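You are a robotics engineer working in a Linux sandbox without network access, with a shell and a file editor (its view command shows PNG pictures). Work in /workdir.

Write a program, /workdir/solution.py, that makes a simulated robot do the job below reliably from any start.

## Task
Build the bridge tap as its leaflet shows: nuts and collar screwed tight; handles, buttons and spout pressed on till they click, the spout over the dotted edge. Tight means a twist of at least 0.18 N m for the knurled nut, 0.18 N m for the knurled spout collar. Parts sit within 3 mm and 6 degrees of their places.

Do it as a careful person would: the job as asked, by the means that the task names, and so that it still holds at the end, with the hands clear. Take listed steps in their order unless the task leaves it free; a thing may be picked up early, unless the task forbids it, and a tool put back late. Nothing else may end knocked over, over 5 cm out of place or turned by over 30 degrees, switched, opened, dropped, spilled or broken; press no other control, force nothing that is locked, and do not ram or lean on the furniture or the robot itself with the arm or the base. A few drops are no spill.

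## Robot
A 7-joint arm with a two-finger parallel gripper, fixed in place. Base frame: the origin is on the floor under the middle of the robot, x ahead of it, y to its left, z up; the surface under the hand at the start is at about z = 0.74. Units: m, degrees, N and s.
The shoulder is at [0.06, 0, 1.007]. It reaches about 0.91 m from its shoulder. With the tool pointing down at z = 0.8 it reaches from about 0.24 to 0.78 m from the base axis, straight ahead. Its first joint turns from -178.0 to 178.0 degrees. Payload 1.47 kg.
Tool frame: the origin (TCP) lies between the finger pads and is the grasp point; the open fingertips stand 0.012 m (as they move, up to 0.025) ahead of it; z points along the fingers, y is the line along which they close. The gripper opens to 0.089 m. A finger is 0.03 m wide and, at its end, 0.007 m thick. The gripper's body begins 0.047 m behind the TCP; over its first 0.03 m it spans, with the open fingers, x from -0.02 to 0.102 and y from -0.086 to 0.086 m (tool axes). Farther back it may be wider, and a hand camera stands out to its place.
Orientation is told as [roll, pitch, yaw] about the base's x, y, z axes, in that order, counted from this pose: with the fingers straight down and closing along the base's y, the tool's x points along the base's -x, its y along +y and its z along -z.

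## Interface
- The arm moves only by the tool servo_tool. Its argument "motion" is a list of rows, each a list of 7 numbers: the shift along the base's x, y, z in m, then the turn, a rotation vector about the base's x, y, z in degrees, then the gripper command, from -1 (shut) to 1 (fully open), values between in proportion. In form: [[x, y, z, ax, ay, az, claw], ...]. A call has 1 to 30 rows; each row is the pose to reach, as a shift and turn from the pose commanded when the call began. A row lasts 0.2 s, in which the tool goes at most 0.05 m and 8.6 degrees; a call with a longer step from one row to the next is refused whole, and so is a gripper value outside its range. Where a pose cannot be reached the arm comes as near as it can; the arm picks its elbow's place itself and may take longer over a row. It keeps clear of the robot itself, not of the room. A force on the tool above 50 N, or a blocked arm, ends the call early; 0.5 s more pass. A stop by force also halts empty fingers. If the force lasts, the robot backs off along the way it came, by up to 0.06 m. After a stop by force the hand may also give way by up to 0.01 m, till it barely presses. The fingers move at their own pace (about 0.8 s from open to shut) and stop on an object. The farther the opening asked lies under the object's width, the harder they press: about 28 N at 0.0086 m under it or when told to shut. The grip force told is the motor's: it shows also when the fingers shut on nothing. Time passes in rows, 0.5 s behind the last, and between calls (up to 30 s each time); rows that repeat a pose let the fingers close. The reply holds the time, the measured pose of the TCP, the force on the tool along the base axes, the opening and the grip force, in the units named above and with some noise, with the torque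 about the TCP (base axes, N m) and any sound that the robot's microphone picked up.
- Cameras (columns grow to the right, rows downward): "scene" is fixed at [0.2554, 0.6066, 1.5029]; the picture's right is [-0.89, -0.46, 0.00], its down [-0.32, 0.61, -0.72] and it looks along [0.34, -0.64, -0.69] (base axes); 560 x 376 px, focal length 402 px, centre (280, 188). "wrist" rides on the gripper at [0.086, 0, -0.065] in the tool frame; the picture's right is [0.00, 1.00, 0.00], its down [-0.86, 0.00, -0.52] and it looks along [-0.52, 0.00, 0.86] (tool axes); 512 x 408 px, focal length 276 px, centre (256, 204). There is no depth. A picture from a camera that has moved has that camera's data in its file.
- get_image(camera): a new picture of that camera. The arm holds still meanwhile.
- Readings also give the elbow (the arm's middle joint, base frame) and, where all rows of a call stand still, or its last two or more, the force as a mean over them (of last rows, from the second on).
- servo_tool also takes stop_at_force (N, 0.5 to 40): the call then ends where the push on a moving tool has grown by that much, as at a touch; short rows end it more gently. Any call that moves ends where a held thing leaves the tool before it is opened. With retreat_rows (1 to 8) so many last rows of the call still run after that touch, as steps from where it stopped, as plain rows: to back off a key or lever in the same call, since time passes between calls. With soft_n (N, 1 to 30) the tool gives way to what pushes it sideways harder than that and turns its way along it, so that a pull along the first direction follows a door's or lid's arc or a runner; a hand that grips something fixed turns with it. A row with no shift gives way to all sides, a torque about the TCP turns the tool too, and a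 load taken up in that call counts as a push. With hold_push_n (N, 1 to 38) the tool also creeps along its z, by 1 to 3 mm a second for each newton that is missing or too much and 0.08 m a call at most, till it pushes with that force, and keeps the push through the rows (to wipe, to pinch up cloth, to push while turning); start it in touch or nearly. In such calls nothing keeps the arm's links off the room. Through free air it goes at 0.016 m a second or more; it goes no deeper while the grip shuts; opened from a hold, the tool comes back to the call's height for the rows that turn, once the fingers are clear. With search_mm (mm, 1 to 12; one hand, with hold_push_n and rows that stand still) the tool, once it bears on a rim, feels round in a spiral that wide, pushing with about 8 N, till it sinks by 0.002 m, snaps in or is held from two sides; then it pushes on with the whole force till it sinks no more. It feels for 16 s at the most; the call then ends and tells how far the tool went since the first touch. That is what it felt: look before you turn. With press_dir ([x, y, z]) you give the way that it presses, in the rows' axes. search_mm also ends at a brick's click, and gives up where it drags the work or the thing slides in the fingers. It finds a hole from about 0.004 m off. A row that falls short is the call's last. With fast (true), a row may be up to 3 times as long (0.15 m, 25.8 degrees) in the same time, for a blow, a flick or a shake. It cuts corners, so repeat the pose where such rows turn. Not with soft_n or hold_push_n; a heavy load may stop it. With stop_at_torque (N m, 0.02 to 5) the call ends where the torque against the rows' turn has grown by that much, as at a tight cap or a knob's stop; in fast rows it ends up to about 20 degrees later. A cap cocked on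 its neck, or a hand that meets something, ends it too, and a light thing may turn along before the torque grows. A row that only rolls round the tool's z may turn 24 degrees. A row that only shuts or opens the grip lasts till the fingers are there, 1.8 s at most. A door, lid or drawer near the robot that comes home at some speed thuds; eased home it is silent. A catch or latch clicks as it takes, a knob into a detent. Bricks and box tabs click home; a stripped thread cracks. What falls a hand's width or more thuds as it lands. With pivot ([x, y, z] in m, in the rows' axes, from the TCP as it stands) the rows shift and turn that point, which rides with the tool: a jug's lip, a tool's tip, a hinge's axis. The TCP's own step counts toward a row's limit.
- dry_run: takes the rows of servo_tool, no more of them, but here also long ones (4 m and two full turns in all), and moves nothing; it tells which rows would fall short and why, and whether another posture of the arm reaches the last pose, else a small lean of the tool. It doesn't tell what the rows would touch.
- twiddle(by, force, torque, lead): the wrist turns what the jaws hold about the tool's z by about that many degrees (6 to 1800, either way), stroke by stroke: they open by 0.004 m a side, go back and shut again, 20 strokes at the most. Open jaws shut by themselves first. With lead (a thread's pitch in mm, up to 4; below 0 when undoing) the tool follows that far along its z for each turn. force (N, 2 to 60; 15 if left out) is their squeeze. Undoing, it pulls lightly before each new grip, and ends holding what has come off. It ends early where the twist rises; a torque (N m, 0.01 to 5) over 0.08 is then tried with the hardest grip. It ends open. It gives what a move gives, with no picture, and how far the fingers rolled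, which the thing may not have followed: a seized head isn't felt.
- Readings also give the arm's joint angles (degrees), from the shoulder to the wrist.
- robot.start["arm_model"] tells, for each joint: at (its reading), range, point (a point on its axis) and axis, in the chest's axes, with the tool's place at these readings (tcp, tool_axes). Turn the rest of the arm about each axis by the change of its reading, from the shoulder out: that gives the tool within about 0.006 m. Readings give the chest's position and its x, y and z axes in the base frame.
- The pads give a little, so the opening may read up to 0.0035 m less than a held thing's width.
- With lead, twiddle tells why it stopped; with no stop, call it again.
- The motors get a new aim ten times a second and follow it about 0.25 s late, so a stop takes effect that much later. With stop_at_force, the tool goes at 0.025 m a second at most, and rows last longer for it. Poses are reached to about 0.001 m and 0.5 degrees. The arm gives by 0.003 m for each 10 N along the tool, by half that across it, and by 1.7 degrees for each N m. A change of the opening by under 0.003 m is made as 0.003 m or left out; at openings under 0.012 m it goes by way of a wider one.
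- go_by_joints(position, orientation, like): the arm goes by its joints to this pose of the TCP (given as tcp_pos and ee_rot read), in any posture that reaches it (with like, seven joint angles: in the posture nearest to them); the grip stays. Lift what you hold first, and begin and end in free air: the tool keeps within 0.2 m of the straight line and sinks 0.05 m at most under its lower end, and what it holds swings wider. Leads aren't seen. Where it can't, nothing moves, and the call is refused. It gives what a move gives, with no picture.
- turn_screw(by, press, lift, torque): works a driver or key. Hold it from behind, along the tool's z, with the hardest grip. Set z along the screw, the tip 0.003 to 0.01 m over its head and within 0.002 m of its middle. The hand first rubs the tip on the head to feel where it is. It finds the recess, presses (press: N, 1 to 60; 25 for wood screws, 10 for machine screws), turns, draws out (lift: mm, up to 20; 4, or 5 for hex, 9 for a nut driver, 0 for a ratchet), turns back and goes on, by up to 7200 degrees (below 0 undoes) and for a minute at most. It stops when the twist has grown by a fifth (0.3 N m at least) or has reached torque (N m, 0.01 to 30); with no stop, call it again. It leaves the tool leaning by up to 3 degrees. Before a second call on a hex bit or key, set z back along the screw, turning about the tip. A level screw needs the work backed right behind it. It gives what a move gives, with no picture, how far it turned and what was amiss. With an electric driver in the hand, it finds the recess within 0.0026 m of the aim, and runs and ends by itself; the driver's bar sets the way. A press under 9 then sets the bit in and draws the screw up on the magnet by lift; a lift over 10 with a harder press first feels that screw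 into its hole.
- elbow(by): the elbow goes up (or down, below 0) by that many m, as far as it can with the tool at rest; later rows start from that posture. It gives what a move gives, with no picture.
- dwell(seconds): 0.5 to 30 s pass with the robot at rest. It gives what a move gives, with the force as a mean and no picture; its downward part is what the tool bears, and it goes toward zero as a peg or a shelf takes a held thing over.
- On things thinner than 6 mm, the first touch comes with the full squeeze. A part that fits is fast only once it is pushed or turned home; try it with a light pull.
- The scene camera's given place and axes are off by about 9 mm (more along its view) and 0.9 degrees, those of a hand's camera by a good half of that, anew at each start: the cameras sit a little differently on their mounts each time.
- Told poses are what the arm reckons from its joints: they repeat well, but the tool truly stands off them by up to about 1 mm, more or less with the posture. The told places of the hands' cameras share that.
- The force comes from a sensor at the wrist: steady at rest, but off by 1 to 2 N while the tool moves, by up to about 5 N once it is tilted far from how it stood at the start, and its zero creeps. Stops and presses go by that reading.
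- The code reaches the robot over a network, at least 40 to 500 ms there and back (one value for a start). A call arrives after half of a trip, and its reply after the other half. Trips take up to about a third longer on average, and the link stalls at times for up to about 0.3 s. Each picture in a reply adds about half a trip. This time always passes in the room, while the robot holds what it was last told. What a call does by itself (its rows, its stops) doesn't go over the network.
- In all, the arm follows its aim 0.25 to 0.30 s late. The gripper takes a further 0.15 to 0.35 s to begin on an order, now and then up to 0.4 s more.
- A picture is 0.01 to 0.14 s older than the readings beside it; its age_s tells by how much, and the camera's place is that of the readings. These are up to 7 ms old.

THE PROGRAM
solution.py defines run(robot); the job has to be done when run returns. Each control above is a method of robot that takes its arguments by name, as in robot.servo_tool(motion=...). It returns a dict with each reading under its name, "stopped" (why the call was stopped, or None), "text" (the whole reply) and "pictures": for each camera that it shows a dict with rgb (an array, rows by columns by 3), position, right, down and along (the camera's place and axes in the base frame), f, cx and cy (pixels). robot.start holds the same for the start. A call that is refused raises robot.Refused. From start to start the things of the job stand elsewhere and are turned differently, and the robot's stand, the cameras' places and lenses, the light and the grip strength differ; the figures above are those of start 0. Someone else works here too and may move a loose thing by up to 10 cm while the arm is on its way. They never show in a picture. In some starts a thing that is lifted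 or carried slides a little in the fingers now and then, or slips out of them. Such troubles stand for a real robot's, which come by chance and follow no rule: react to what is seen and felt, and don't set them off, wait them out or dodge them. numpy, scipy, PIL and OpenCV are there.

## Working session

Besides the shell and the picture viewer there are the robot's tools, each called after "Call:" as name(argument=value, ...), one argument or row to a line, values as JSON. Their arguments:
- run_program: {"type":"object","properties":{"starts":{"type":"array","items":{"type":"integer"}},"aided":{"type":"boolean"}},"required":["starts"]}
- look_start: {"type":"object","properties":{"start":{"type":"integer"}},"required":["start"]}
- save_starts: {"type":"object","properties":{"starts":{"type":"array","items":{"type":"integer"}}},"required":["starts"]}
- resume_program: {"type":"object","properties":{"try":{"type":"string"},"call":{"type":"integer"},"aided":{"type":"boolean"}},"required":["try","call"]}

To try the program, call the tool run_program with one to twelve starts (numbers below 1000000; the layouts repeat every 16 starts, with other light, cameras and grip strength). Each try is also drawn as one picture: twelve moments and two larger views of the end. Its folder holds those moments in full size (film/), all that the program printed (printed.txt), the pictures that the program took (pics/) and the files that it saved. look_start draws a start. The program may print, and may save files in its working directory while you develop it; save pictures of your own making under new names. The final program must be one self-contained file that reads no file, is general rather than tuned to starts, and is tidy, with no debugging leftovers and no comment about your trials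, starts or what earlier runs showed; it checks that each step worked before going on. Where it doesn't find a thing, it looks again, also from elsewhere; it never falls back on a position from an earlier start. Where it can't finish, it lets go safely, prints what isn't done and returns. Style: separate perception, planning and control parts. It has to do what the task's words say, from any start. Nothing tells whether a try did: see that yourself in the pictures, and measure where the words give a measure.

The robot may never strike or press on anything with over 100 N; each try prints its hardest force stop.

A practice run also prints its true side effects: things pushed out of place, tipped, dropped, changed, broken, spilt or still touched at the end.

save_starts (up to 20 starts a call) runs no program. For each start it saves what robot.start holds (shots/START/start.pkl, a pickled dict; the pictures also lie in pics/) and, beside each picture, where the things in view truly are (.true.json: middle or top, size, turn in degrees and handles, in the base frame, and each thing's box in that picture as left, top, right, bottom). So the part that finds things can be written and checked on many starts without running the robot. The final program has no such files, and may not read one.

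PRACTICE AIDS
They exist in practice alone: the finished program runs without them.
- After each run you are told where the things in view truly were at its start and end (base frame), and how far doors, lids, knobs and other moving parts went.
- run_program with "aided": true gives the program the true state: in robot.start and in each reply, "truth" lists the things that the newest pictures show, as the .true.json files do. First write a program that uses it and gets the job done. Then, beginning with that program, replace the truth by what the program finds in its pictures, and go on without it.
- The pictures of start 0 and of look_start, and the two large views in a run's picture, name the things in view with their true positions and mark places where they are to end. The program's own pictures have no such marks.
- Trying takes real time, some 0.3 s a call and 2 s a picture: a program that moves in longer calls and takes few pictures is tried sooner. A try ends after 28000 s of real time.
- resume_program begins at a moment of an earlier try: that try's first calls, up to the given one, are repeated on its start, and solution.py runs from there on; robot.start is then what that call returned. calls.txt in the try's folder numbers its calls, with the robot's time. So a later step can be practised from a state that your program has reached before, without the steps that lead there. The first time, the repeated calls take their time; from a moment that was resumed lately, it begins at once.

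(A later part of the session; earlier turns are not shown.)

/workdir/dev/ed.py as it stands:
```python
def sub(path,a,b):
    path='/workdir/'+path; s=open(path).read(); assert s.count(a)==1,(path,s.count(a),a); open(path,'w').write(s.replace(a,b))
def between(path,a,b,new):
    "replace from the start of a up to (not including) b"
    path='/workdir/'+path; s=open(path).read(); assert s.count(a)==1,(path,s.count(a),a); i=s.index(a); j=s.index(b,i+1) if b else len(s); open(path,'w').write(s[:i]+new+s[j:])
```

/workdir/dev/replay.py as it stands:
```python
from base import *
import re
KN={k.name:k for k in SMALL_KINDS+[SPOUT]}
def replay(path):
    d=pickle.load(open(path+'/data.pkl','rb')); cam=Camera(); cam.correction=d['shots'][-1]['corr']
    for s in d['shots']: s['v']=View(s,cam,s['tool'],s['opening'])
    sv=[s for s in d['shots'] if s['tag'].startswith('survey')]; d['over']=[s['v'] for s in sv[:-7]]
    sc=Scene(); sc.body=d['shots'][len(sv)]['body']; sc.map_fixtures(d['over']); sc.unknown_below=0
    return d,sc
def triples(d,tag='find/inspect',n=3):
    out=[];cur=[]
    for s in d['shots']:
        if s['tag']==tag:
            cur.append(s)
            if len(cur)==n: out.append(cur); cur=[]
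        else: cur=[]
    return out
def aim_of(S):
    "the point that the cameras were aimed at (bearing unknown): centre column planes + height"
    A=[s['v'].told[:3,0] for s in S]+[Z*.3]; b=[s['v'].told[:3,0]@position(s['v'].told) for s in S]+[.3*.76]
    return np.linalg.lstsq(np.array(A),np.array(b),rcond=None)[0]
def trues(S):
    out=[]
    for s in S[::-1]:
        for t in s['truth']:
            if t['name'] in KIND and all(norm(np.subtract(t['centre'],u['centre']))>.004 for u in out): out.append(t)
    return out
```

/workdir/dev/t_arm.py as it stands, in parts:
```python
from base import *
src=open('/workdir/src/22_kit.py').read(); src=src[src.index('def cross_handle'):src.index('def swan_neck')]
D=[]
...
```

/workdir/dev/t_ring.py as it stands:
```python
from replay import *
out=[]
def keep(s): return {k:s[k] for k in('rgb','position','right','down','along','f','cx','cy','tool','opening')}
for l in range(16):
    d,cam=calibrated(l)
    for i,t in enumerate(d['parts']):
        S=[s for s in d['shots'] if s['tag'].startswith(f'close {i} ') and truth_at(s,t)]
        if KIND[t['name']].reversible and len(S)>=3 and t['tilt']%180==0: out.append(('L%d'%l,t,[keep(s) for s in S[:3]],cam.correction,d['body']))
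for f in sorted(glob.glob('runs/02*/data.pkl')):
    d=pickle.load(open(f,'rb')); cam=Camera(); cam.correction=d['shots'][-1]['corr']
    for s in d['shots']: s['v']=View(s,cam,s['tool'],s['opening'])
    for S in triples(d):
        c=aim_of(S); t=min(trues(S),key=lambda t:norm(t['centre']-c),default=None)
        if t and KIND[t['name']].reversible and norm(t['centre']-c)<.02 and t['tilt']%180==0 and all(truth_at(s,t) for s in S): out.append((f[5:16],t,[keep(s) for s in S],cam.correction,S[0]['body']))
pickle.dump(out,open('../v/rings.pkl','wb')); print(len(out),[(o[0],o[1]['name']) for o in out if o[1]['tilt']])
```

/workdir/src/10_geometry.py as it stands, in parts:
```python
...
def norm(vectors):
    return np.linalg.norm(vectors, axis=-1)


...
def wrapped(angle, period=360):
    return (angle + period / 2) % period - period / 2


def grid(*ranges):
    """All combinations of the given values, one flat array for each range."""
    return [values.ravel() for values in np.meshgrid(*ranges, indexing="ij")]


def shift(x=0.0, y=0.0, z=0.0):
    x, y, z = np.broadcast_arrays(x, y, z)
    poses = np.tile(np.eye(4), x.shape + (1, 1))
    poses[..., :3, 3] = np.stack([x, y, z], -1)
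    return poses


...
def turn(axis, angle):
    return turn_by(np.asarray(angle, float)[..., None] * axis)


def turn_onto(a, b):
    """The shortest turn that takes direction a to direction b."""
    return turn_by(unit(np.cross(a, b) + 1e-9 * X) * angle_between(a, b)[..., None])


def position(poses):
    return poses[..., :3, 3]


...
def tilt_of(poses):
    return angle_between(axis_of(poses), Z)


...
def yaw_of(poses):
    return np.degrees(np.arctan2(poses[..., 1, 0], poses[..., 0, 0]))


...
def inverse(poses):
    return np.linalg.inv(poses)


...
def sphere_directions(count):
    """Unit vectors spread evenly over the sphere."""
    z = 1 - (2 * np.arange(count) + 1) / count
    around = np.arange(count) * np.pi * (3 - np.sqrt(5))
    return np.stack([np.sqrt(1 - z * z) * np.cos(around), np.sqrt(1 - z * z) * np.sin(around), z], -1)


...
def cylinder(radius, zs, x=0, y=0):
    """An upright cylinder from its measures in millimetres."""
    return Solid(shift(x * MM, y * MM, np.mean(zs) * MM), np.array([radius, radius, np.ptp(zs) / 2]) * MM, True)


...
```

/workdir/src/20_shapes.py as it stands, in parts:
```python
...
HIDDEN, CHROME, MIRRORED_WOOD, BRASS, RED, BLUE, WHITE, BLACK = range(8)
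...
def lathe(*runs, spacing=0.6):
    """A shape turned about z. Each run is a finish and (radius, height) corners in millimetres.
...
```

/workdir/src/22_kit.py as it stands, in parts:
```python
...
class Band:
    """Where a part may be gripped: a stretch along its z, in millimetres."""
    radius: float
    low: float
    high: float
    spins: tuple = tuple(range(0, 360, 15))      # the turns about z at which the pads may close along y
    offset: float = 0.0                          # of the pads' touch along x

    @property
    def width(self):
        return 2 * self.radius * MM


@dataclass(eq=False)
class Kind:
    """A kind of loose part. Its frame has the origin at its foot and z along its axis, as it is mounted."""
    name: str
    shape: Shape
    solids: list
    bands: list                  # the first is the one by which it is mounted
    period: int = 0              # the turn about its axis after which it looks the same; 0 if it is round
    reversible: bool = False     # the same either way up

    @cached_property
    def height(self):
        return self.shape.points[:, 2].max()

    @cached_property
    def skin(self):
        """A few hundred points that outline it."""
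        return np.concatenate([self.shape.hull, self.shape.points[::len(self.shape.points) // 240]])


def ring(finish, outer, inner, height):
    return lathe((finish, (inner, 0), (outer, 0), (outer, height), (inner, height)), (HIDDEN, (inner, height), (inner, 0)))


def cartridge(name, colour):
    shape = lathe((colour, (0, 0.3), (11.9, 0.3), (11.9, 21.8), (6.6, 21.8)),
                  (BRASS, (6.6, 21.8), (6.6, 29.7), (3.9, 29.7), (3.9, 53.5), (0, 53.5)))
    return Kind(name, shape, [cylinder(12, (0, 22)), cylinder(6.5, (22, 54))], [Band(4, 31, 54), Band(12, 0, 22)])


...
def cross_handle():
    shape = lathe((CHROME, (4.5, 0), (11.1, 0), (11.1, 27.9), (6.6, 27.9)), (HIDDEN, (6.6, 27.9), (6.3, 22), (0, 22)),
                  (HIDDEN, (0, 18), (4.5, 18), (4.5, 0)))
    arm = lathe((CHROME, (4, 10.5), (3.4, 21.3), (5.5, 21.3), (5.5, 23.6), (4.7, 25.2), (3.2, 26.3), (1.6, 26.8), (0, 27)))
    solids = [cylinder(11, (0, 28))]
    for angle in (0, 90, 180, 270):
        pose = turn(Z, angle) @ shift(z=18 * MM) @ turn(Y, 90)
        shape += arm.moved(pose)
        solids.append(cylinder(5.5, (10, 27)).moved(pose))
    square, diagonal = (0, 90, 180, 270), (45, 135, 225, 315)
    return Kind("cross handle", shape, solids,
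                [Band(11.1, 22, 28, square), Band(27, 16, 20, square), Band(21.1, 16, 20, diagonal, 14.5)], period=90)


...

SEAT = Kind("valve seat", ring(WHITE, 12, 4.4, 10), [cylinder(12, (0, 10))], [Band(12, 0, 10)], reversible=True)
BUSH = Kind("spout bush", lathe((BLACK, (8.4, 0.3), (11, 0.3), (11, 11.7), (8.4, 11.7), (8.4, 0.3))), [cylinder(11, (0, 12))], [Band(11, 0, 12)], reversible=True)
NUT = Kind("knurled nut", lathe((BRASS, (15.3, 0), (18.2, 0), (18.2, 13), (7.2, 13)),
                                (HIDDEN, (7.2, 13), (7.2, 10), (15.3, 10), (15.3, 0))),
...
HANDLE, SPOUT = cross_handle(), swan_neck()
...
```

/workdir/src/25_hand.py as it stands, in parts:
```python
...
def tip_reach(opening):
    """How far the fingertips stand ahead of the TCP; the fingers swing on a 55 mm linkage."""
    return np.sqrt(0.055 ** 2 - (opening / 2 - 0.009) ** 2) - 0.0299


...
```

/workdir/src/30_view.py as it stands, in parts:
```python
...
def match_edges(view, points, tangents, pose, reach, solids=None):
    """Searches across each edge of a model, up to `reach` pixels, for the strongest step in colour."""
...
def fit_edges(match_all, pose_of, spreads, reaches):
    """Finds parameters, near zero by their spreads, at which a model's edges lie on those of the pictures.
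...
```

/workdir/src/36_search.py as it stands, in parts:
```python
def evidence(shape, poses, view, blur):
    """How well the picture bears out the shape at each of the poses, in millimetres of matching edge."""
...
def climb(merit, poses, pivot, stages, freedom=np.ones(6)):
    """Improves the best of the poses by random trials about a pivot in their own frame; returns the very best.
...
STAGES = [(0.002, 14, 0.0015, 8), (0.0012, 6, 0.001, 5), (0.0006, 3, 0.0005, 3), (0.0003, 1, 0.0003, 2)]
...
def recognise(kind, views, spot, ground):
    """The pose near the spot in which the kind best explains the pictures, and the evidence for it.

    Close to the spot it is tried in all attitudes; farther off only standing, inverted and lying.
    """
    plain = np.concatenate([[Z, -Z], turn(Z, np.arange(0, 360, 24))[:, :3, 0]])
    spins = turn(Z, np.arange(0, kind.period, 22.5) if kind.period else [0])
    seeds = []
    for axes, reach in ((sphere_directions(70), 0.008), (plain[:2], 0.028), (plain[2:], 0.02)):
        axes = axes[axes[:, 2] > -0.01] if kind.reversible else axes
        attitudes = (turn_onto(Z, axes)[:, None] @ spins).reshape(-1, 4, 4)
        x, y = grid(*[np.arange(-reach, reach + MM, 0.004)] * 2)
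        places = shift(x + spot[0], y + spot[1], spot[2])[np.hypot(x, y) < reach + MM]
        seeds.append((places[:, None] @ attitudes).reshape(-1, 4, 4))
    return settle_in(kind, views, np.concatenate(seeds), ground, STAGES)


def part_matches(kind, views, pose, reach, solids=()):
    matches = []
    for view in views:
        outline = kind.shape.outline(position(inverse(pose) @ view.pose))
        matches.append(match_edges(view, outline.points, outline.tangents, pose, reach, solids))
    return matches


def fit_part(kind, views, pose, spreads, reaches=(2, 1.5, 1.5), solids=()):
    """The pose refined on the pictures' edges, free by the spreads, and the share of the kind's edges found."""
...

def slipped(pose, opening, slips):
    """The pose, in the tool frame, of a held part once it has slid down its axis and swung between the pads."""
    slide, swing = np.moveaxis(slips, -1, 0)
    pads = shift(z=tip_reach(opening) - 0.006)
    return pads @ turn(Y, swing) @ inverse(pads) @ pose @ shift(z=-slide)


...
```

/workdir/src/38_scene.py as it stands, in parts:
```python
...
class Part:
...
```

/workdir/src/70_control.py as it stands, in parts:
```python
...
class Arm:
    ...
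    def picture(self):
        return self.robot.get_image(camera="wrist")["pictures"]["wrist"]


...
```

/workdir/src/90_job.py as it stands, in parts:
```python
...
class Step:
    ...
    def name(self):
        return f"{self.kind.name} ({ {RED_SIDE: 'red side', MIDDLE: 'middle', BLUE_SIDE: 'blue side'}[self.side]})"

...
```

```bash
cd /workdir/dev; cp -r ../src /tmp/src_bak021; python3 - <<'E'
from ed import *
# ---- models
sub('src/20_shapes.py','''    reversible: bool = False     # the same either way up
''','''    two_faced: bool = False      # only a small chamfer at its foot tells which way up it is
''')
sub('src/20_shapes.py','''    @cached_property
    def skin(self):''','''    @property
    def flip(self):
        """The pose in which it fills the same space upside down."""
        return shift(z=self.height) @ turn(X, 180)

    @cached_property
    def skin(self):''')
between('src/22_kit.py','def ring(','def cartridge','')
between('src/22_kit.py','SEAT = Kind','NUT = Kind','''SEAT = Kind("valve seat", lathe((WHITE, (4.4, 0), (11, 0), (12, 1), (12, 10), (4.4, 10)), (HIDDEN, (4.4, 10), (4.4, 0))),
            [cylinder(12, (0, 10))], [Band(12, 0, 10)], two_faced=True)
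BUSH = Kind("spout bush",
            lathe((BLACK, (8.8, 0), (10.1, 0), (11, 0.9), (11, 12), (8.8, 12), (8.2, 11.4), (8.2, 0.6), (8.8, 0))),
            [cylinder(11, (0, 12))], [Band(11, 0, 12)], two_faced=True)
''')
sub('src/22_kit.py','Band(11.1, 22, 28, square)','Band(11.1, 22, 28)')
sub('src/36_search.py','kind.reversible','kind.two_faced')
between('src/36_search.py','def slipped(',None,'''def share_in_place(kind, views, pose, solids=()):
    """The share of the kind's visible edges that the pictures show at that pose, give or take a millimetre."""
    return fit_part(kind, views, pose, [0.001] * 3 + [0.08 / kind.height] * 3, (3, 2, 1.5), solids)[1]


def is_upside_down(part, views):
    """Whether a standing two-faced part shows its chamfer on top."""
    spreads = [0.002, 0.002, 1e-4, 0.001, 0.001, 0.001]
    as_is, flipped = (fit_part(part.kind, views, pose, spreads)[1] for pose in (part.pose, part.pose @ part.kind.flip))
    return as_is < flipped + 0.035


def find_on_socket(kind, views, home, highest, solids):
    """The part that sits at its home or up to `highest` over it, straight or askew; or None."""
    def fitted(pose):
        return fit_part(kind, views, pose, [0.0015] * 3 + [3] * 3, (6, 4, 2, 1.5) if kind is SPOUT else (3, 2, 1.5), solids)

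    def merit(poses, blur):
        return np.mean([evidence(kind.shape, poses, view, blur) for view in views], 0)

    axes = sphere_directions(200)[:1 if kind is SPOUT else 16]
    spins = turn(Z, np.arange(0, kind.period, 6) if kind.period else [0])
    attitudes = (turn_onto(Z, np.concatenate([[Z], axes]))[:, None] @ spins).reshape(-1, 4, 4)
    middles = home @ shift(z=np.arange(0, highest, 0.002)) @ shift(z=kind.height / 2)
    seeds = (middles[:, None] @ attitudes @ shift(z=-kind.height / 2)).reshape(-1, 4, 4)
    near, near_share = fitted(home)
    far, far_share = fitted(climb(merit, seeds, kind.shape.middle, STAGES)[0])
    return near, near_share, far, far_share


def seat_shows(view, home):
    """Whether the hole of a valve seat is to be seen at the bottom of its socket."""
    radial = turn(Z, np.arange(0, 360, 12))[:, :3, 0]
    rim = 0.0044 * radial + SEAT.height * Z, np.cross(Z, radial)
    return fit_edges(lambda pose, reach: [match_edges(view, *rim, pose, reach)],
                     lambda values: shift(*values) @ home, (0.001, 0.001), (2, 1.5))[1]


def slipped(pose, opening, slips):
    """The pose, in the tool frame, of a held part once it has slid down its axis and swung between the pads."""
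    slide, swing = np.moveaxis(slips, -1, 0)
    pads = shift(z=tip_reach(opening) - 0.006)
    return pads @ turn(Y, swing) @ inverse(pads) @ pose @ shift(z=-slide)


def visible_swing(kind):
    """The swing in the fingers that is looked for; that of a short part can't be told from a picture."""
    return 24 if kind.height > 0.02 else 0.01


def fit_slip(held, view, start):
    """The slide and swing near the start that best lay a held part over the picture, and the share of edges found."""
    values, share = fit_edges(lambda pose, reach: part_matches(held.kind, [view], pose, reach),
                              lambda values: view.tool @ slipped(held.pose, view.opening, start + values),
                              (0.002, visible_swing(held.kind) / 8), (3, 2, 1.5, 1.5))
    return start + values, share


def find_slip(held, view, before):
    """The slide and swing of a held part; a big change from those before must explain the picture better."""
    starts = before + np.stack(grid(np.arange(-3, 16) * MM, np.linspace(-1, 1, 17) * visible_swing(held.kind)), -1)
    scores = evidence(held.kind.shape, view.tool @ slipped(held.pose, view.opening, starts), view, 0.0005)
    near = fit_slip(held, view, before)
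    far = max((fit_slip(held, view, start) for start in starts[np.argsort(-scores)[:3]]), key=lambda fit: fit[1])
    return far[0] if far[1] > near[1] + 0.1 else near[0]
''')
E
sed -i 's/\.reversible/.two_faced/' t_ring.py
cat > t_x.py <<'E'
from replay import *
for st in map(int,sys.argv[1:]):
    d,sc=replay(f'runs/021_start{st}'); ver={S[0]['step']:S for S in triples(d,'verify',2)}
    def test(i,S,lab):
        step=LEAFLET[i]; sc.body=S[0]['body']; sc.mounted=[Part(s.kind,s.place) for s in LEAFLET[:i]]; W=[s['v'] for s in S]; home=sc.body@step.place
        if step.kind is SEAT:
            print(st,lab,'seat_in 0 0 0 0 %.2f 0 0 0 0 0 0 0'%seat_shows(W[0],home)); home=shift(z=.02)@home
            if lab!='absent' and (st,i)!=(67,1): lab='absent'
        a,sa,b,sb=find_on_socket(step.kind,W,home,(step.brink-step.home)*MM+.004 if step.kind is not SEAT else .016,sc.tap())
        f=lambda P:'%.1f %.1f %.1f %.1f'%(norm((position(P)-position(home))[:2])*1e3,(P[2,3]-home[2,3])*1e3,tilt_of(P),abs(wrapped(yaw_of(P)-yaw_of(home),step.kind.period)) if step.kind.period else 0)
        e=lambda P:np.mean([evidence(step.kind.shape,P[None],v,.0005)[0] for v in W])
        print(st,lab,step.kind.name.split()[-1],f(a),'%.2f %.0f'%(sa,e(a)),f(b),'%.2f %.0f'%(sb,e(b)))
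    for i,S in ver.items():
        test(i,S,'present'); n=[j for j in range(i+1,15) if LEAFLET[j].side==LEAFLET[i].side]
        if n: test(n[0],S,'absent')
    sv=[s for s in d['shots'] if s['tag']=='survey']
    test(0,sv[-4:-2],'absent'); test(1,sv[-2:],'absent'); test(12,sv[-7:-5],'absent')
E
export OMP_NUM_THREADS=1; (python3 t_x.py 79 65 69 64 72 > /tmp/a.txt & python3 t_x.py 67 73 75 76 77 > /tmp/b.txt; wait); cat > st2.py <<'E'
import sys,collections,numpy as np
D=collections.defaultdict(list)
for l in sys.stdin:
    w=l.split(); D[w[2],w[1]].append([float(x) for x in w[3:]])
np.set_printoptions(precision=2,suppress=True,linewidth=200)
for k in sorted(D):
    a=np.array(D[k]); print(k,len(a)); 
    if k[1]=='present': print('  min',a.min(0)); print('  max',a.max(0))
    else: print('  share near/far, ev',a.max(0)[[4,10,5,11]], np.sort(a[:,4])[-3:])
E
cat /tmp/a.txt /tmp/b.txt | python3 st2.py;  grep "present seat_in" /tmp/a.txt /tmp/b.txt | awk '{print $8}' | sort | tr '\n' ' '
```

```text
Traceback (most recent call last):
  File "<stdin>", line 3, in <module>
  File "/workdir/dev/ed.py", line 2, in sub
    path='/workdir/'+path; s=open(path).read(); assert s.count(a)==1,(path,s.count(a),a); open(path,'w').write(s.replace(a,b))
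                                                       ^^^^^^^^^^^^^
AssertionError: ('/workdir/src/20_shapes.py', 0, '    reversible: bool = False     # the same either way up\n')
Traceback (most recent call last):
  File "/workdir/dev/t_x.py", line 14, in <module>
    test(i,S,'present'); n=[j for j in range(i+1,15) if LEAFLET[j].side==LEAFLET[i].side]
    ~~~~^^^^^^^^^^^^^^^
  File "/workdir/dev/t_x.py", line 7, in test
    print(st,lab,'seat_in 0 0 0 0 %.2f 0 0 0 0 0 0 0'%seat_shows(W[0],home)); home=shift(z=.02)@home
                                                      ^^^^^^^^^^
NameError: name 'seat_shows' is not defined
Traceback (most recent call last):
  File "/workdir/dev/t_x.py", line 14, in <module>
    test(i,S,'present'); n=[j for j in range(i+1,15) if LEAFLET[j].side==LEAFLET[i].side]
    ~~~~^^^^^^^^^^^^^^^
  File "/workdir/dev/t_x.py", line 7, in test
    print(st,lab,'seat_in 0 0 0 0 %.2f 0 0 0 0 0 0 0'%seat_shows(W[0],home)); home=shift(z=.02)@home
                                                      ^^^^^^^^^^
NameError: name 'seat_shows' is not defined
```

```bash
cd /workdir; ls; ls src dev; wc -l src/*.py; cat src/00_head.py src/10_geometry.py src/20_shapes.py src/22_kit.py
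```

```text
dev
mont.py
pics
runs
shots
solution.py
src
start0
v
dev:
__pycache__
ba.py
base.py
collect.py
data.py
dims.py
dims2.py
ed.py
exp.py
handov.py
harness.py
lay.py
lib0.py
lib1.py
rect.py
replay.py
runs
sm.py
st.py
st2.py
t_arm.py
t_cal.py
t_col.py
t_fix.py
t_held.py
t_leaf.py
t_map.py
t_map2.py
t_one.py
t_plan.py
t_prof.py
t_rec.py
t_ring.py
t_stat.py
t_v.py
t_x.py

src:
00_head.py
10_geometry.py
20_shapes.py
22_kit.py
25_hand.py
30_view.py
34_body.py
36_search.py
38_scene.py
50_kinematics.py
55_paths.py
58_grasps.py
70_control.py
80_observer.py
90_job.py
    36 src/00_head.py
   171 src/10_geometry.py
   132 src/20_shapes.py
   132 src/22_kit.py
    51 src/25_hand.py
   209 src/30_view.py
    85 src/34_body.py
   137 src/36_search.py
   181 src/38_scene.py
    93 src/50_kinematics.py
   111 src/55_paths.py
   201 src/58_grasps.py
   202 src/70_control.py
   165 src/80_observer.py
   241 src/90_job.py
  2147 total
"""Builds the bridge tap from its kit of loose parts.

The file has six parts:
  geometry    poses and rotations
  models      the shapes of the kit and of the hand
  perception  finds things by laying their outlines and colours over the wrist camera's pictures
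  planning    kinematics, clearance, viewpoints, grasps and paths
  control     free moves, guarded moves, gripping, pressing and screwing
  job         the leaflet's steps, each of them checked

Lengths are in metres and angles in degrees, except where a table says millimetres.
"""
from copy import copy
from dataclasses import dataclass, field, replace
from functools import cached_property, lru_cache
from itertools import islice, product

import cv2
import numpy as np
from scipy import ndimage
from scipy.optimize import least_squares
from scipy.sparse.csgraph import dijkstra
from scipy.spatial import ConvexHull
from scipy.spatial.transform import Rotation

MM = 0.001
X, Y, Z = np.eye(3)


class Setback(Exception):
    """A step did not work, and may be tried again after a fresh look."""


class Unfinished(Exception):
    """The job cannot be carried on."""


# ======================================================================================
# Geometry. A pose is a 4 x 4 matrix; every function here also takes stacks of them.
# ======================================================================================

def norm(vectors):
    return np.linalg.norm(vectors, axis=-1)


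def unit(vectors):
    vectors = np.asarray(vectors, float)
    return vectors / np.maximum(norm(vectors), 1e-12)[..., None]


def angle_between(a, b):
    return np.degrees(np.arccos(np.clip((unit(a) * unit(b)).sum(-1), -1, 1)))


def wrapped(angle, period=360):
    return (angle + period / 2) % period - period / 2


def grid(*ranges):
    """All combinations of the given values, one flat array for each range."""
    return [values.ravel() for values in np.meshgrid(*ranges, indexing="ij")]


def shift(x=0.0, y=0.0, z=0.0):
    x, y, z = np.broadcast_arrays(x, y, z)
    poses = np.tile(np.eye(4), x.shape + (1, 1))
    poses[..., :3, 3] = np.stack([x, y, z], -1)
    return poses


def shift_by(vectors):
    return shift(*np.moveaxis(np.asarray(vectors, float), -1, 0))


def turn_by(rotation_vectors):
    vectors = np.asarray(rotation_vectors, float)
    poses = np.tile(np.eye(4), vectors.shape[:-1] + (1, 1))
    matrices = Rotation.from_rotvec(vectors.reshape(-1, 3), degrees=True).as_matrix()
    poses[..., :3, :3] = matrices.reshape(vectors.shape[:-1] + (3, 3))
    return poses


def turn(axis, angle):
    return turn_by(np.asarray(angle, float)[..., None] * axis)


def turn_onto(a, b):
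    """The shortest turn that takes direction a to direction b."""
    return turn_by(unit(np.cross(a, b) + 1e-9 * X) * angle_between(a, b)[..., None])


def position(poses):
    return poses[..., :3, 3]


def axis_of(poses):
    return poses[..., :3, 2]


def tilt_of(poses):
    return angle_between(axis_of(poses), Z)


def lean_of(tools):
    return angle_between(axis_of(tools), -Z)


def yaw_of(poses):
    return np.degrees(np.arctan2(poses[..., 1, 0], poses[..., 0, 0]))


def placed_at(poses, points):
    """The same orientations at other positions."""
    return shift_by(points - position(poses)) @ poses


def inverse(poses):
    return np.linalg.inv(poses)


def apply(poses, points):
    return points @ np.swapaxes(poses[..., :3, :3], -1, -2) + poses[..., None, :3, 3]


def nudged(poses, steps):
    """Poses shifted by steps[:3] and turned about their own origins by steps[3:], in base axes."""
    steps = np.asarray(steps, float)
    return placed_at(turn_by(steps[..., 3:]) @ poses, position(poses) + steps[..., :3])


def step_between(start, end):
    """The steps for which nudged(start, steps) is end."""
    turns = end[..., :3, :3] @ np.swapaxes(start[..., :3, :3], -1, -2)
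    vectors = Rotation.from_matrix(turns.reshape(-1, 3, 3)).as_rotvec(degrees=True)
    return np.concatenate([position(end) - position(start), vectors.reshape(turns.shape[:-1])], -1)


def sphere_directions(count):
    """Unit vectors spread evenly over the sphere."""
    z = 1 - (2 * np.arange(count) + 1) / count
    around = np.arange(count) * np.pi * (3 - np.sqrt(5))
    return np.stack([np.sqrt(1 - z * z) * np.cos(around), np.sqrt(1 - z * z) * np.sin(around), z], -1)


@dataclass
class Solid:
    """A box or a cylinder about its z, used to keep clear of things and to test lines of sight."""
    pose: np.ndarray
    half: np.ndarray
    is_round: bool = False

    def moved(self, pose):
        return Solid(pose @ self.pose, self.half, self.is_round)

    def distance(self, points):
        """Signed distance of the points from the surface."""
        x, y, z = np.moveaxis(np.abs((points - position(self.pose)) @ self.pose[:3, :3]), -1, 0)
        if self.is_round:
            excess = [np.hypot(x, y) - self.half[0], z - self.half[2]]
        else:
            excess = [x - self.half[0], y - self.half[1], z - self.half[2]]
        outside = np.sqrt(sum(np.maximum(e, 0) ** 2 for e in excess))
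        return outside + np.minimum(np.maximum.reduce(excess), 0)

    def skin(self, spacing):
        """Points on the surface, no farther apart than spacing."""
        x, y, z = [np.linspace(-h, h, int(np.ceil(2 * h / spacing)) + 1) for h in self.half]
        if self.is_round:
            around, z = grid(np.linspace(0, 2 * np.pi, max(12, 3 * len(x)), endpoint=False), z)
            points = np.stack([self.half[0] * np.cos(around), self.half[0] * np.sin(around), z], -1)
        else:
            points = np.stack(grid(x, y, z), -1)
            points = points[(np.abs(points) > self.half - 1e-6).any(1)]
        return apply(self.pose, points)

    def corners(self):
        """Points whose convex hull is the solid, or nearly so."""
        rim = turn(Z, np.arange(0, 360, 30))[:, :2, 0] if self.is_round else product((-1, 1), repeat=2)
        return apply(self.pose, np.array([(x, y, z) for x, y in rim for z in (-1, 1)]) * self.half)


def box(xs, ys, zs):
    """A box from its bounds in millimetres."""
    bounds = np.sort(np.array([xs, ys, zs], float)) * MM
    return Solid(shift_by(bounds.mean(1)), np.diff(bounds)[:, 0] / 2)


def cylinder(radius, zs, x=0, y=0):
    """An upright cylinder from its measures in millimetres."""
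    return Solid(shift(x * MM, y * MM, np.mean(zs) * MM), np.array([radius, radius, np.ptp(zs) / 2]) * MM, True)


def moved(solids, pose):
    return [solid.moved(pose) for solid in solids]


def distance_to(solids, points, horizon=0.05):
    """Signed distance of each point from the nearest solid, up to the horizon."""
    distances = np.full(points.shape[:-1], horizon)
    flat = points.reshape(-1, 3)
    low, high = flat.min(0) - horizon, flat.max(0) + horizon
    for solid in solids:
        extent = np.abs(solid.pose[:3, :3]) @ solid.half
        if (position(solid.pose) + extent > low).all() and (position(solid.pose) - extent < high).all():
            distances = np.minimum(distances, solid.distance(points))
    return distances


# ======================================================================================
# Models
# ======================================================================================

# Surface finishes. HIDDEN shows nothing of use; chrome counts as MIRRORED_WOOD where it mirrors the ground.
HIDDEN, CHROME, MIRRORED_WOOD, BRASS, RED, BLUE, WHITE, BLACK = range(8)


@dataclass
class Outline:
    """What a shape shows toward one direction: points along its edges, and points on its faces."""
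    points: np.ndarray
    tangents: np.ndarray
    length: np.ndarray
    face_points: np.ndarray
    finishes: np.ndarray
    reflections: np.ndarray
    area: np.ndarray


@dataclass
class Shape:
    """A surface as closely spaced points. Points on a crease carry its tangent."""
    points: np.ndarray
    normals: np.ndarray
    creases: np.ndarray
    finishes: np.ndarray
    spacing: float

    DIRECTIONS = sphere_directions(260)

    def __add__(self, other):
        return Shape(*(np.concatenate([getattr(self, name), getattr(other, name)])
                       for name in ("points", "normals", "creases", "finishes")), max(self.spacing, other.spacing))

    def moved(self, pose):
        rotation = pose[:3, :3].T
        return Shape(apply(pose, self.points), self.normals @ rotation, self.creases @ rotation,
                     self.finishes, self.spacing)

    def outline(self, eye, edge_count=None, face_count=40):
        """The creases, limbs and faces that are visible from the eye's position."""
        sights = unit(eye - self.points)
        flat = (self.points - eye) @ turn_onto(Z, eye - self.middle)[:3, :3]
        flat[:, :2] *= norm(eye - self.middle) / np.maximum(-flat[:, 2:], 0.03)
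        cells = self._cells(flat, 1.5 * self.spacing)
        nearest = np.full(cells.max() + 1, -np.inf)
        np.maximum.at(nearest, cells, flat[:, 2])
        visible = flat[:, 2] > nearest[cells] - 5.5 * self.spacing
        facing = (self.normals * sights).sum(1)
        is_crease = self.creases.any(1)
        edges = np.flatnonzero(visible & (self.finishes != HIDDEN) & np.where(is_crease, facing > -0.05, np.abs(facing) < 0.06))
        edges = edges[np.argsort(np.where(is_crease, 0, np.abs(facing))[edges], kind="stable")]
        cell_size = 2 * self.spacing
        edges = np.sort(edges[np.unique(self._cells(flat[edges], cell_size), return_index=True)[1]])
        faces = np.flatnonzero(visible & ~is_crease & (facing > 0.2))
        faces = faces[np.unique(cells[faces], return_index=True)[1]]
        length, area = 0.8 * len(edges) * cell_size, len(faces) * (1.5 * self.spacing) ** 2
        edges, faces = self._thinned(edges, edge_count or len(edges)), self._thinned(faces, face_count)
        tangents = np.where(is_crease[edges, None], self.creases[edges], np.cross(self.normals[edges], sights[edges]))
        reflections = 2 * facing[faces, None] * self.normals[faces] - sights[faces]
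        return Outline(self.points[edges], unit(tangents), length,
                       self.points[faces], self.finishes[faces], reflections, area)

    @cached_property
    def outlines(self):
        """The outlines as seen from far away in each of DIRECTIONS, stacked."""
        each = [vars(self.outline(self.middle + 100 * direction, 72)).values() for direction in self.DIRECTIONS]
        return Outline(*map(np.array, zip(*each)))

    @cached_property
    def middle(self):
        return (self.points.min(0) + self.points.max(0)) / 2

    @cached_property
    def hull(self):
        """The outermost points: those on which the shape can rest."""
        return self.points[np.unique(np.argmax(sphere_directions(48) @ self.points.T, 1))]

    @staticmethod
    def _cells(flat, size):
        index = ((flat[:, :2] - flat[:, :2].min(0)) / size).astype(int)
        return index[:, 0] * (index[:, 1].max() + 1) + index[:, 1]

    @staticmethod
    def _thinned(indices, count):
        return indices[((np.arange(count) + 0.5) * len(indices) / count).astype(int)]


def lathe(*runs, spacing=0.6):
    """A shape turned about z. Each run is a finish and (radius, height) corners in millimetres.

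    The profile goes outward along the underside and inward along the top. Sharp corners become creases.
    """
    rings = []
    for finish, *corners in runs:
        corners = np.array(corners, float)
        ways = unit(np.diff(corners, axis=0))
        normals = np.stack([ways[:, 1], -ways[:, 0]], -1)
        sharp = np.r_[True, (ways[:-1] * ways[1:]).sum(1) < 0.85, True]
        for i, normal in enumerate(normals):
            ends = [normal if sharp[i + k] else unit(normal + normals[i + 2 * k - 1]) for k in (0, 1)]
            count = int(np.ceil(norm(corners[i + 1] - corners[i]) / spacing))
            for share in (np.arange(count) + 0.5) / count:
                rings.append((*(corners[i] + share * (corners[i + 1] - corners[i])),
                              *unit(ends[0] + share * (ends[1] - ends[0])), False, finish))
            rings += [(*corners[i + k], *normal, True, finish) for k in (0, 1) if sharp[i + k] and corners[i + k, 0]]
    counts = [max(60, int(2 * np.pi * ring[0] / spacing)) for ring in rings]
    radius, height, outward, upward, is_crease, finishes = np.repeat(np.array(rings), counts, axis=0).T[..., None]
    around = np.concatenate([np.arange(count) * 2 * np.pi / count for count in counts])
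    radial = np.stack([np.cos(around), np.sin(around), 0 * around], -1)
    return Shape((radius * radial + height * Z) * MM, outward * radial + upward * Z, is_crease * np.cross(Z, radial),
                 finishes[:, 0].astype(int), spacing * MM)


def arch(bend_radius, radius, finish, spacing=0.9):
    """Half a ring of tube that rises from the origin and comes down on the x axis, in millimetres."""
    along, around = grid(np.arange(0, np.pi, spacing / (bend_radius + radius)), np.arange(0, 2 * np.pi, spacing / radius))
    spoke = np.stack([-np.cos(along), 0 * along, np.sin(along)], -1)
    normals = spoke * np.cos(around)[:, None] + Y * np.sin(around)[:, None]
    return Shape((bend_radius * (X + spoke) + radius * normals) * MM, normals, 0 * normals,
                 np.full(len(normals), finish), spacing * MM)


def plate(half_x, half_y, finish, spacing):
    """A level rectangle about the origin, in millimetres."""
    x, y = grid(np.linspace(-1, 1, int(2 * half_x / spacing) + 1), np.linspace(-1, 1, int(2 * half_y / spacing) + 1))
    creases = np.where((np.abs(x) == 1)[:, None], Y, (np.abs(y) == 1)[:, None] * X)
    return Shape(np.stack([x * half_x, y * half_y, 0 * x], -1) * MM, np.tile(Z, (len(x), 1)), creases,
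                 np.full(len(x), finish), spacing * MM)


@dataclass
class Band:
    """Where a part may be gripped: a stretch along its z, in millimetres."""
    radius: float
    low: float
    high: float
    spins: tuple = tuple(range(0, 360, 15))      # the turns about z at which the pads may close along y
    offset: float = 0.0                          # of the pads' touch along x

    @property
    def width(self):
        return 2 * self.radius * MM


@dataclass(eq=False)
class Kind:
    """A kind of loose part. Its frame has the origin at its foot and z along its axis, as it is mounted."""
    name: str
    shape: Shape
    solids: list
    bands: list                  # the first is the one by which it is mounted
    period: int = 0              # the turn about its axis after which it looks the same; 0 if it is round
    reversible: bool = False     # the same either way up

    @cached_property
    def height(self):
        return self.shape.points[:, 2].max()

    @cached_property
    def skin(self):
        """A few hundred points that outline it."""
        return np.concatenate([self.shape.hull, self.shape.points[::len(self.shape.points) // 240]])


def ring(finish, outer, inner, height):
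    return lathe((finish, (inner, 0), (outer, 0), (outer, height), (inner, height)), (HIDDEN, (inner, height), (inner, 0)))


def cartridge(name, colour):
    shape = lathe((colour, (0, 0.3), (11.9, 0.3), (11.9, 21.8), (6.6, 21.8)),
                  (BRASS, (6.6, 21.8), (6.6, 29.7), (3.9, 29.7), (3.9, 53.5), (0, 53.5)))
    return Kind(name, shape, [cylinder(12, (0, 22)), cylinder(6.5, (22, 54))], [Band(4, 31, 54), Band(12, 0, 22)])


def button(name, colour):
    shape = lathe((WHITE, (0, 0), (6, 0), (6, 5)),
                  (colour, (6, 5), (10.5, 5), (10.5, 12.5), (7.5, 14.4), (4, 15.6), (0, 16)))
    return Kind(name, shape, [cylinder(10.5, (0, 16))], [Band(10.5, 5, 12.5)])


def cross_handle():
    shape = lathe((CHROME, (4.5, 0), (11.1, 0), (11.1, 27.9), (6.6, 27.9)), (HIDDEN, (6.6, 27.9), (6.3, 22), (0, 22)),
                  (HIDDEN, (0, 18), (4.5, 18), (4.5, 0)))
    arm = lathe((CHROME, (4, 10.5), (3.4, 21.3), (5.5, 21.3), (5.5, 23.6), (4.7, 25.2), (3.2, 26.3), (1.6, 26.8), (0, 27)))
    solids = [cylinder(11, (0, 28))]
    for angle in (0, 90, 180, 270):
        pose = turn(Z, angle) @ shift(z=18 * MM) @ turn(Y, 90)
        shape += arm.moved(pose)
        solids.append(cylinder(5.5, (10, 27)).moved(pose))
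    square, diagonal = (0, 90, 180, 270), (45, 135, 225, 315)
    return Kind("cross handle", shape, solids,
                [Band(11.1, 22, 28, square), Band(27, 16, 20, square), Band(21.1, 16, 20, diagonal, 14.5)], period=90)


def swan_neck():
    """The spout; its outlet lies along x."""
    shape = (lathe((BRASS, (0, 0), (8, 0), (8, 8.5)), (BLACK, (8, 8.5), (8, 11)), (BRASS, (8, 11), (8, 15.5)),
                   (BLACK, (8, 15.5), (8, 18)), (BRASS, (8, 18), (8, 42)),
                   (CHROME, (10.4, 42), (11.6, 43.8), (12, 46), (11.6, 48.2), (10, 50), (10, 150)), spacing=0.9)
             + arch(55, 10, CHROME).moved(shift(z=150 * MM))
             + lathe((CHROME, (0, 122), (10, 122), (10, 150)), spacing=0.9).moved(shift(110 * MM)))
    bends = [cylinder(10, (-12, 12)).moved(shift(55 * MM, 0, 150 * MM) @ turn(Y, angle) @ shift(-55 * MM))
             for angle in range(10, 180, 20)]
    return Kind("spout", shape, [cylinder(11, (0, 150)), cylinder(11, (122, 150), x=110)] + bends,
                [Band(10, 55, 165)], period=360)


SEAT = Kind("valve seat", ring(WHITE, 12, 4.4, 10), [cylinder(12, (0, 10))], [Band(12, 0, 10)], reversible=True)
BUSH = Kind("spout bush", lathe((BLACK, (8.4, 0.3), (11, 0.3), (11, 11.7), (8.4, 11.7), (8.4, 0.3))), [cylinder(11, (0, 12))], [Band(11, 0, 12)], reversible=True)
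NUT = Kind("knurled nut", lathe((BRASS, (15.3, 0), (18.2, 0), (18.2, 13), (7.2, 13)),
                                (HIDDEN, (7.2, 13), (7.2, 10), (15.3, 10), (15.3, 0))),
           [cylinder(18.5, (0, 13))], [Band(18.3, 0, 13)])
SHROUD = Kind("valve shroud",
              lathe((CHROME, (20, 0), (22, 0), (22, 13), (21.7, 16.5), (20.5, 20), (18.2, 23), (15, 25.2), (11, 26.5), (7.3, 27)),
                    (HIDDEN, (7.3, 27), (7.3, 25), (13, 24), (18, 20), (20, 13), (20, 0))),
              [cylinder(22, (0, 27))], [Band(22, 0, 15)])
COLLAR = Kind("spout collar", lathe((CHROME, (14.5, 0), (17.8, 0), (17.8, 20.9), (9.8, 20.9), (8.7, 19.4)),
                                    (HIDDEN, (8.7, 19.4), (8.7, 14), (14.5, 14), (14.5, 0))),
              [cylinder(18, (0, 21))], [Band(17.8, 0, 21)])
RED_CARTRIDGE, BLUE_CARTRIDGE = cartridge("red cartridge", RED), cartridge("blue cartridge", BLUE)
RED_BUTTON, BLUE_BUTTON = button("red button", RED), button("blue button", BLUE)
HANDLE, SPOUT = cross_handle(), swan_neck()
SMALL_KINDS = [SEAT, RED_CARTRIDGE, BLUE_CARTRIDGE, NUT, SHROUD, HANDLE, RED_BUTTON, BLUE_BUTTON, BUSH, COLLAR]

# The tap body's frame: the origin is on the board under its middle, the dotted edge lies toward -x
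# and the red dot toward +y.
NOMINAL_BOARD_HEIGHT = 0.752
RED_SIDE, MIDDLE, BLUE_SIDE = 90, 0, -90
DOTS = {RED: np.array([-42, RED_SIDE, 50]) * MM, BLUE: np.array([-42, BLUE_SIDE, 50]) * MM}
BODY_SOLIDS = ([box((-54, 54), (-129, 129), (0, 49.5)), box((-10, 10), (-90, 90), (66, 92)),
                cylinder(17.5, (66, 109.5)), cylinder(13, (109, 122))]
               + [cylinder(radius, zs, y=y) for y in (RED_SIDE, BLUE_SIDE)
                  for radius, zs in ((21.5, (50, 99.5)), (14.5, (99, 111)))])


def body_edges():
    """Points and tangents along the body's plainest edges: socket rims and shoulders, dots and slab."""
    circles = [(0, MIDDLE, 123.1, 13.6), (0, MIDDLE, 123.1, 11.15), (0, MIDDLE, 110, 18.1)]
    for y in (RED_SIDE, BLUE_SIDE):
        circles += [(0, y, 112.1, 15.2), (0, y, 112.1, 13.05), (0, y, 100, 22.15), (-42, y, 50, 8.05)]
    radial = turn(Z, np.arange(0, 360, 9))[:, :3, 0]
    slab = plate(54.2, 129.6, HIDDEN, 6).moved(shift(z=50 * MM))
    rim = slab.creases.any(1)
    return (np.concatenate([(np.array(circle[:3]) + circle[3] * radial) * MM for circle in circles] + [slab.points[rim]]),
            np.concatenate([np.cross(Z, radial)] * len(circles) + [slab.creases[rim]]))


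BODY_EDGES = body_edges()


# The board's frame lies like the body's. The spout's stand is part of the board.
BOARD_THICKNESS = 0.012
BOARD_TOP = plate(125, 370, HIDDEN, 12)
STAND_SOLIDS = [box((68, 108), (-230, -190), (0, 35)), box((73, 103), (-335, -305), (0, 125))]
SPOUT_ON_STAND = shift(0.088, -0.21, 0.003) @ turn(Z, -90)

# The leaflet's frame is on the table under the middle of its lower edge, with x toward its back.
LEAFLET_SHEET = plate(148.5, 210, WHITE, 8)
LEAFLET_LEAN = shift(z=0.005) @ turn(Y, -60.3) @ shift(0.1485)
LEAFLET_SOLIDS = [box((-152, 150), (-216, 216), (-12, 1)).moved(LEAFLET_LEAN),
                  box((70, 198), (-216, 216), (0, 120)), box((120, 180), (-216, 216), (0, 215))]
```

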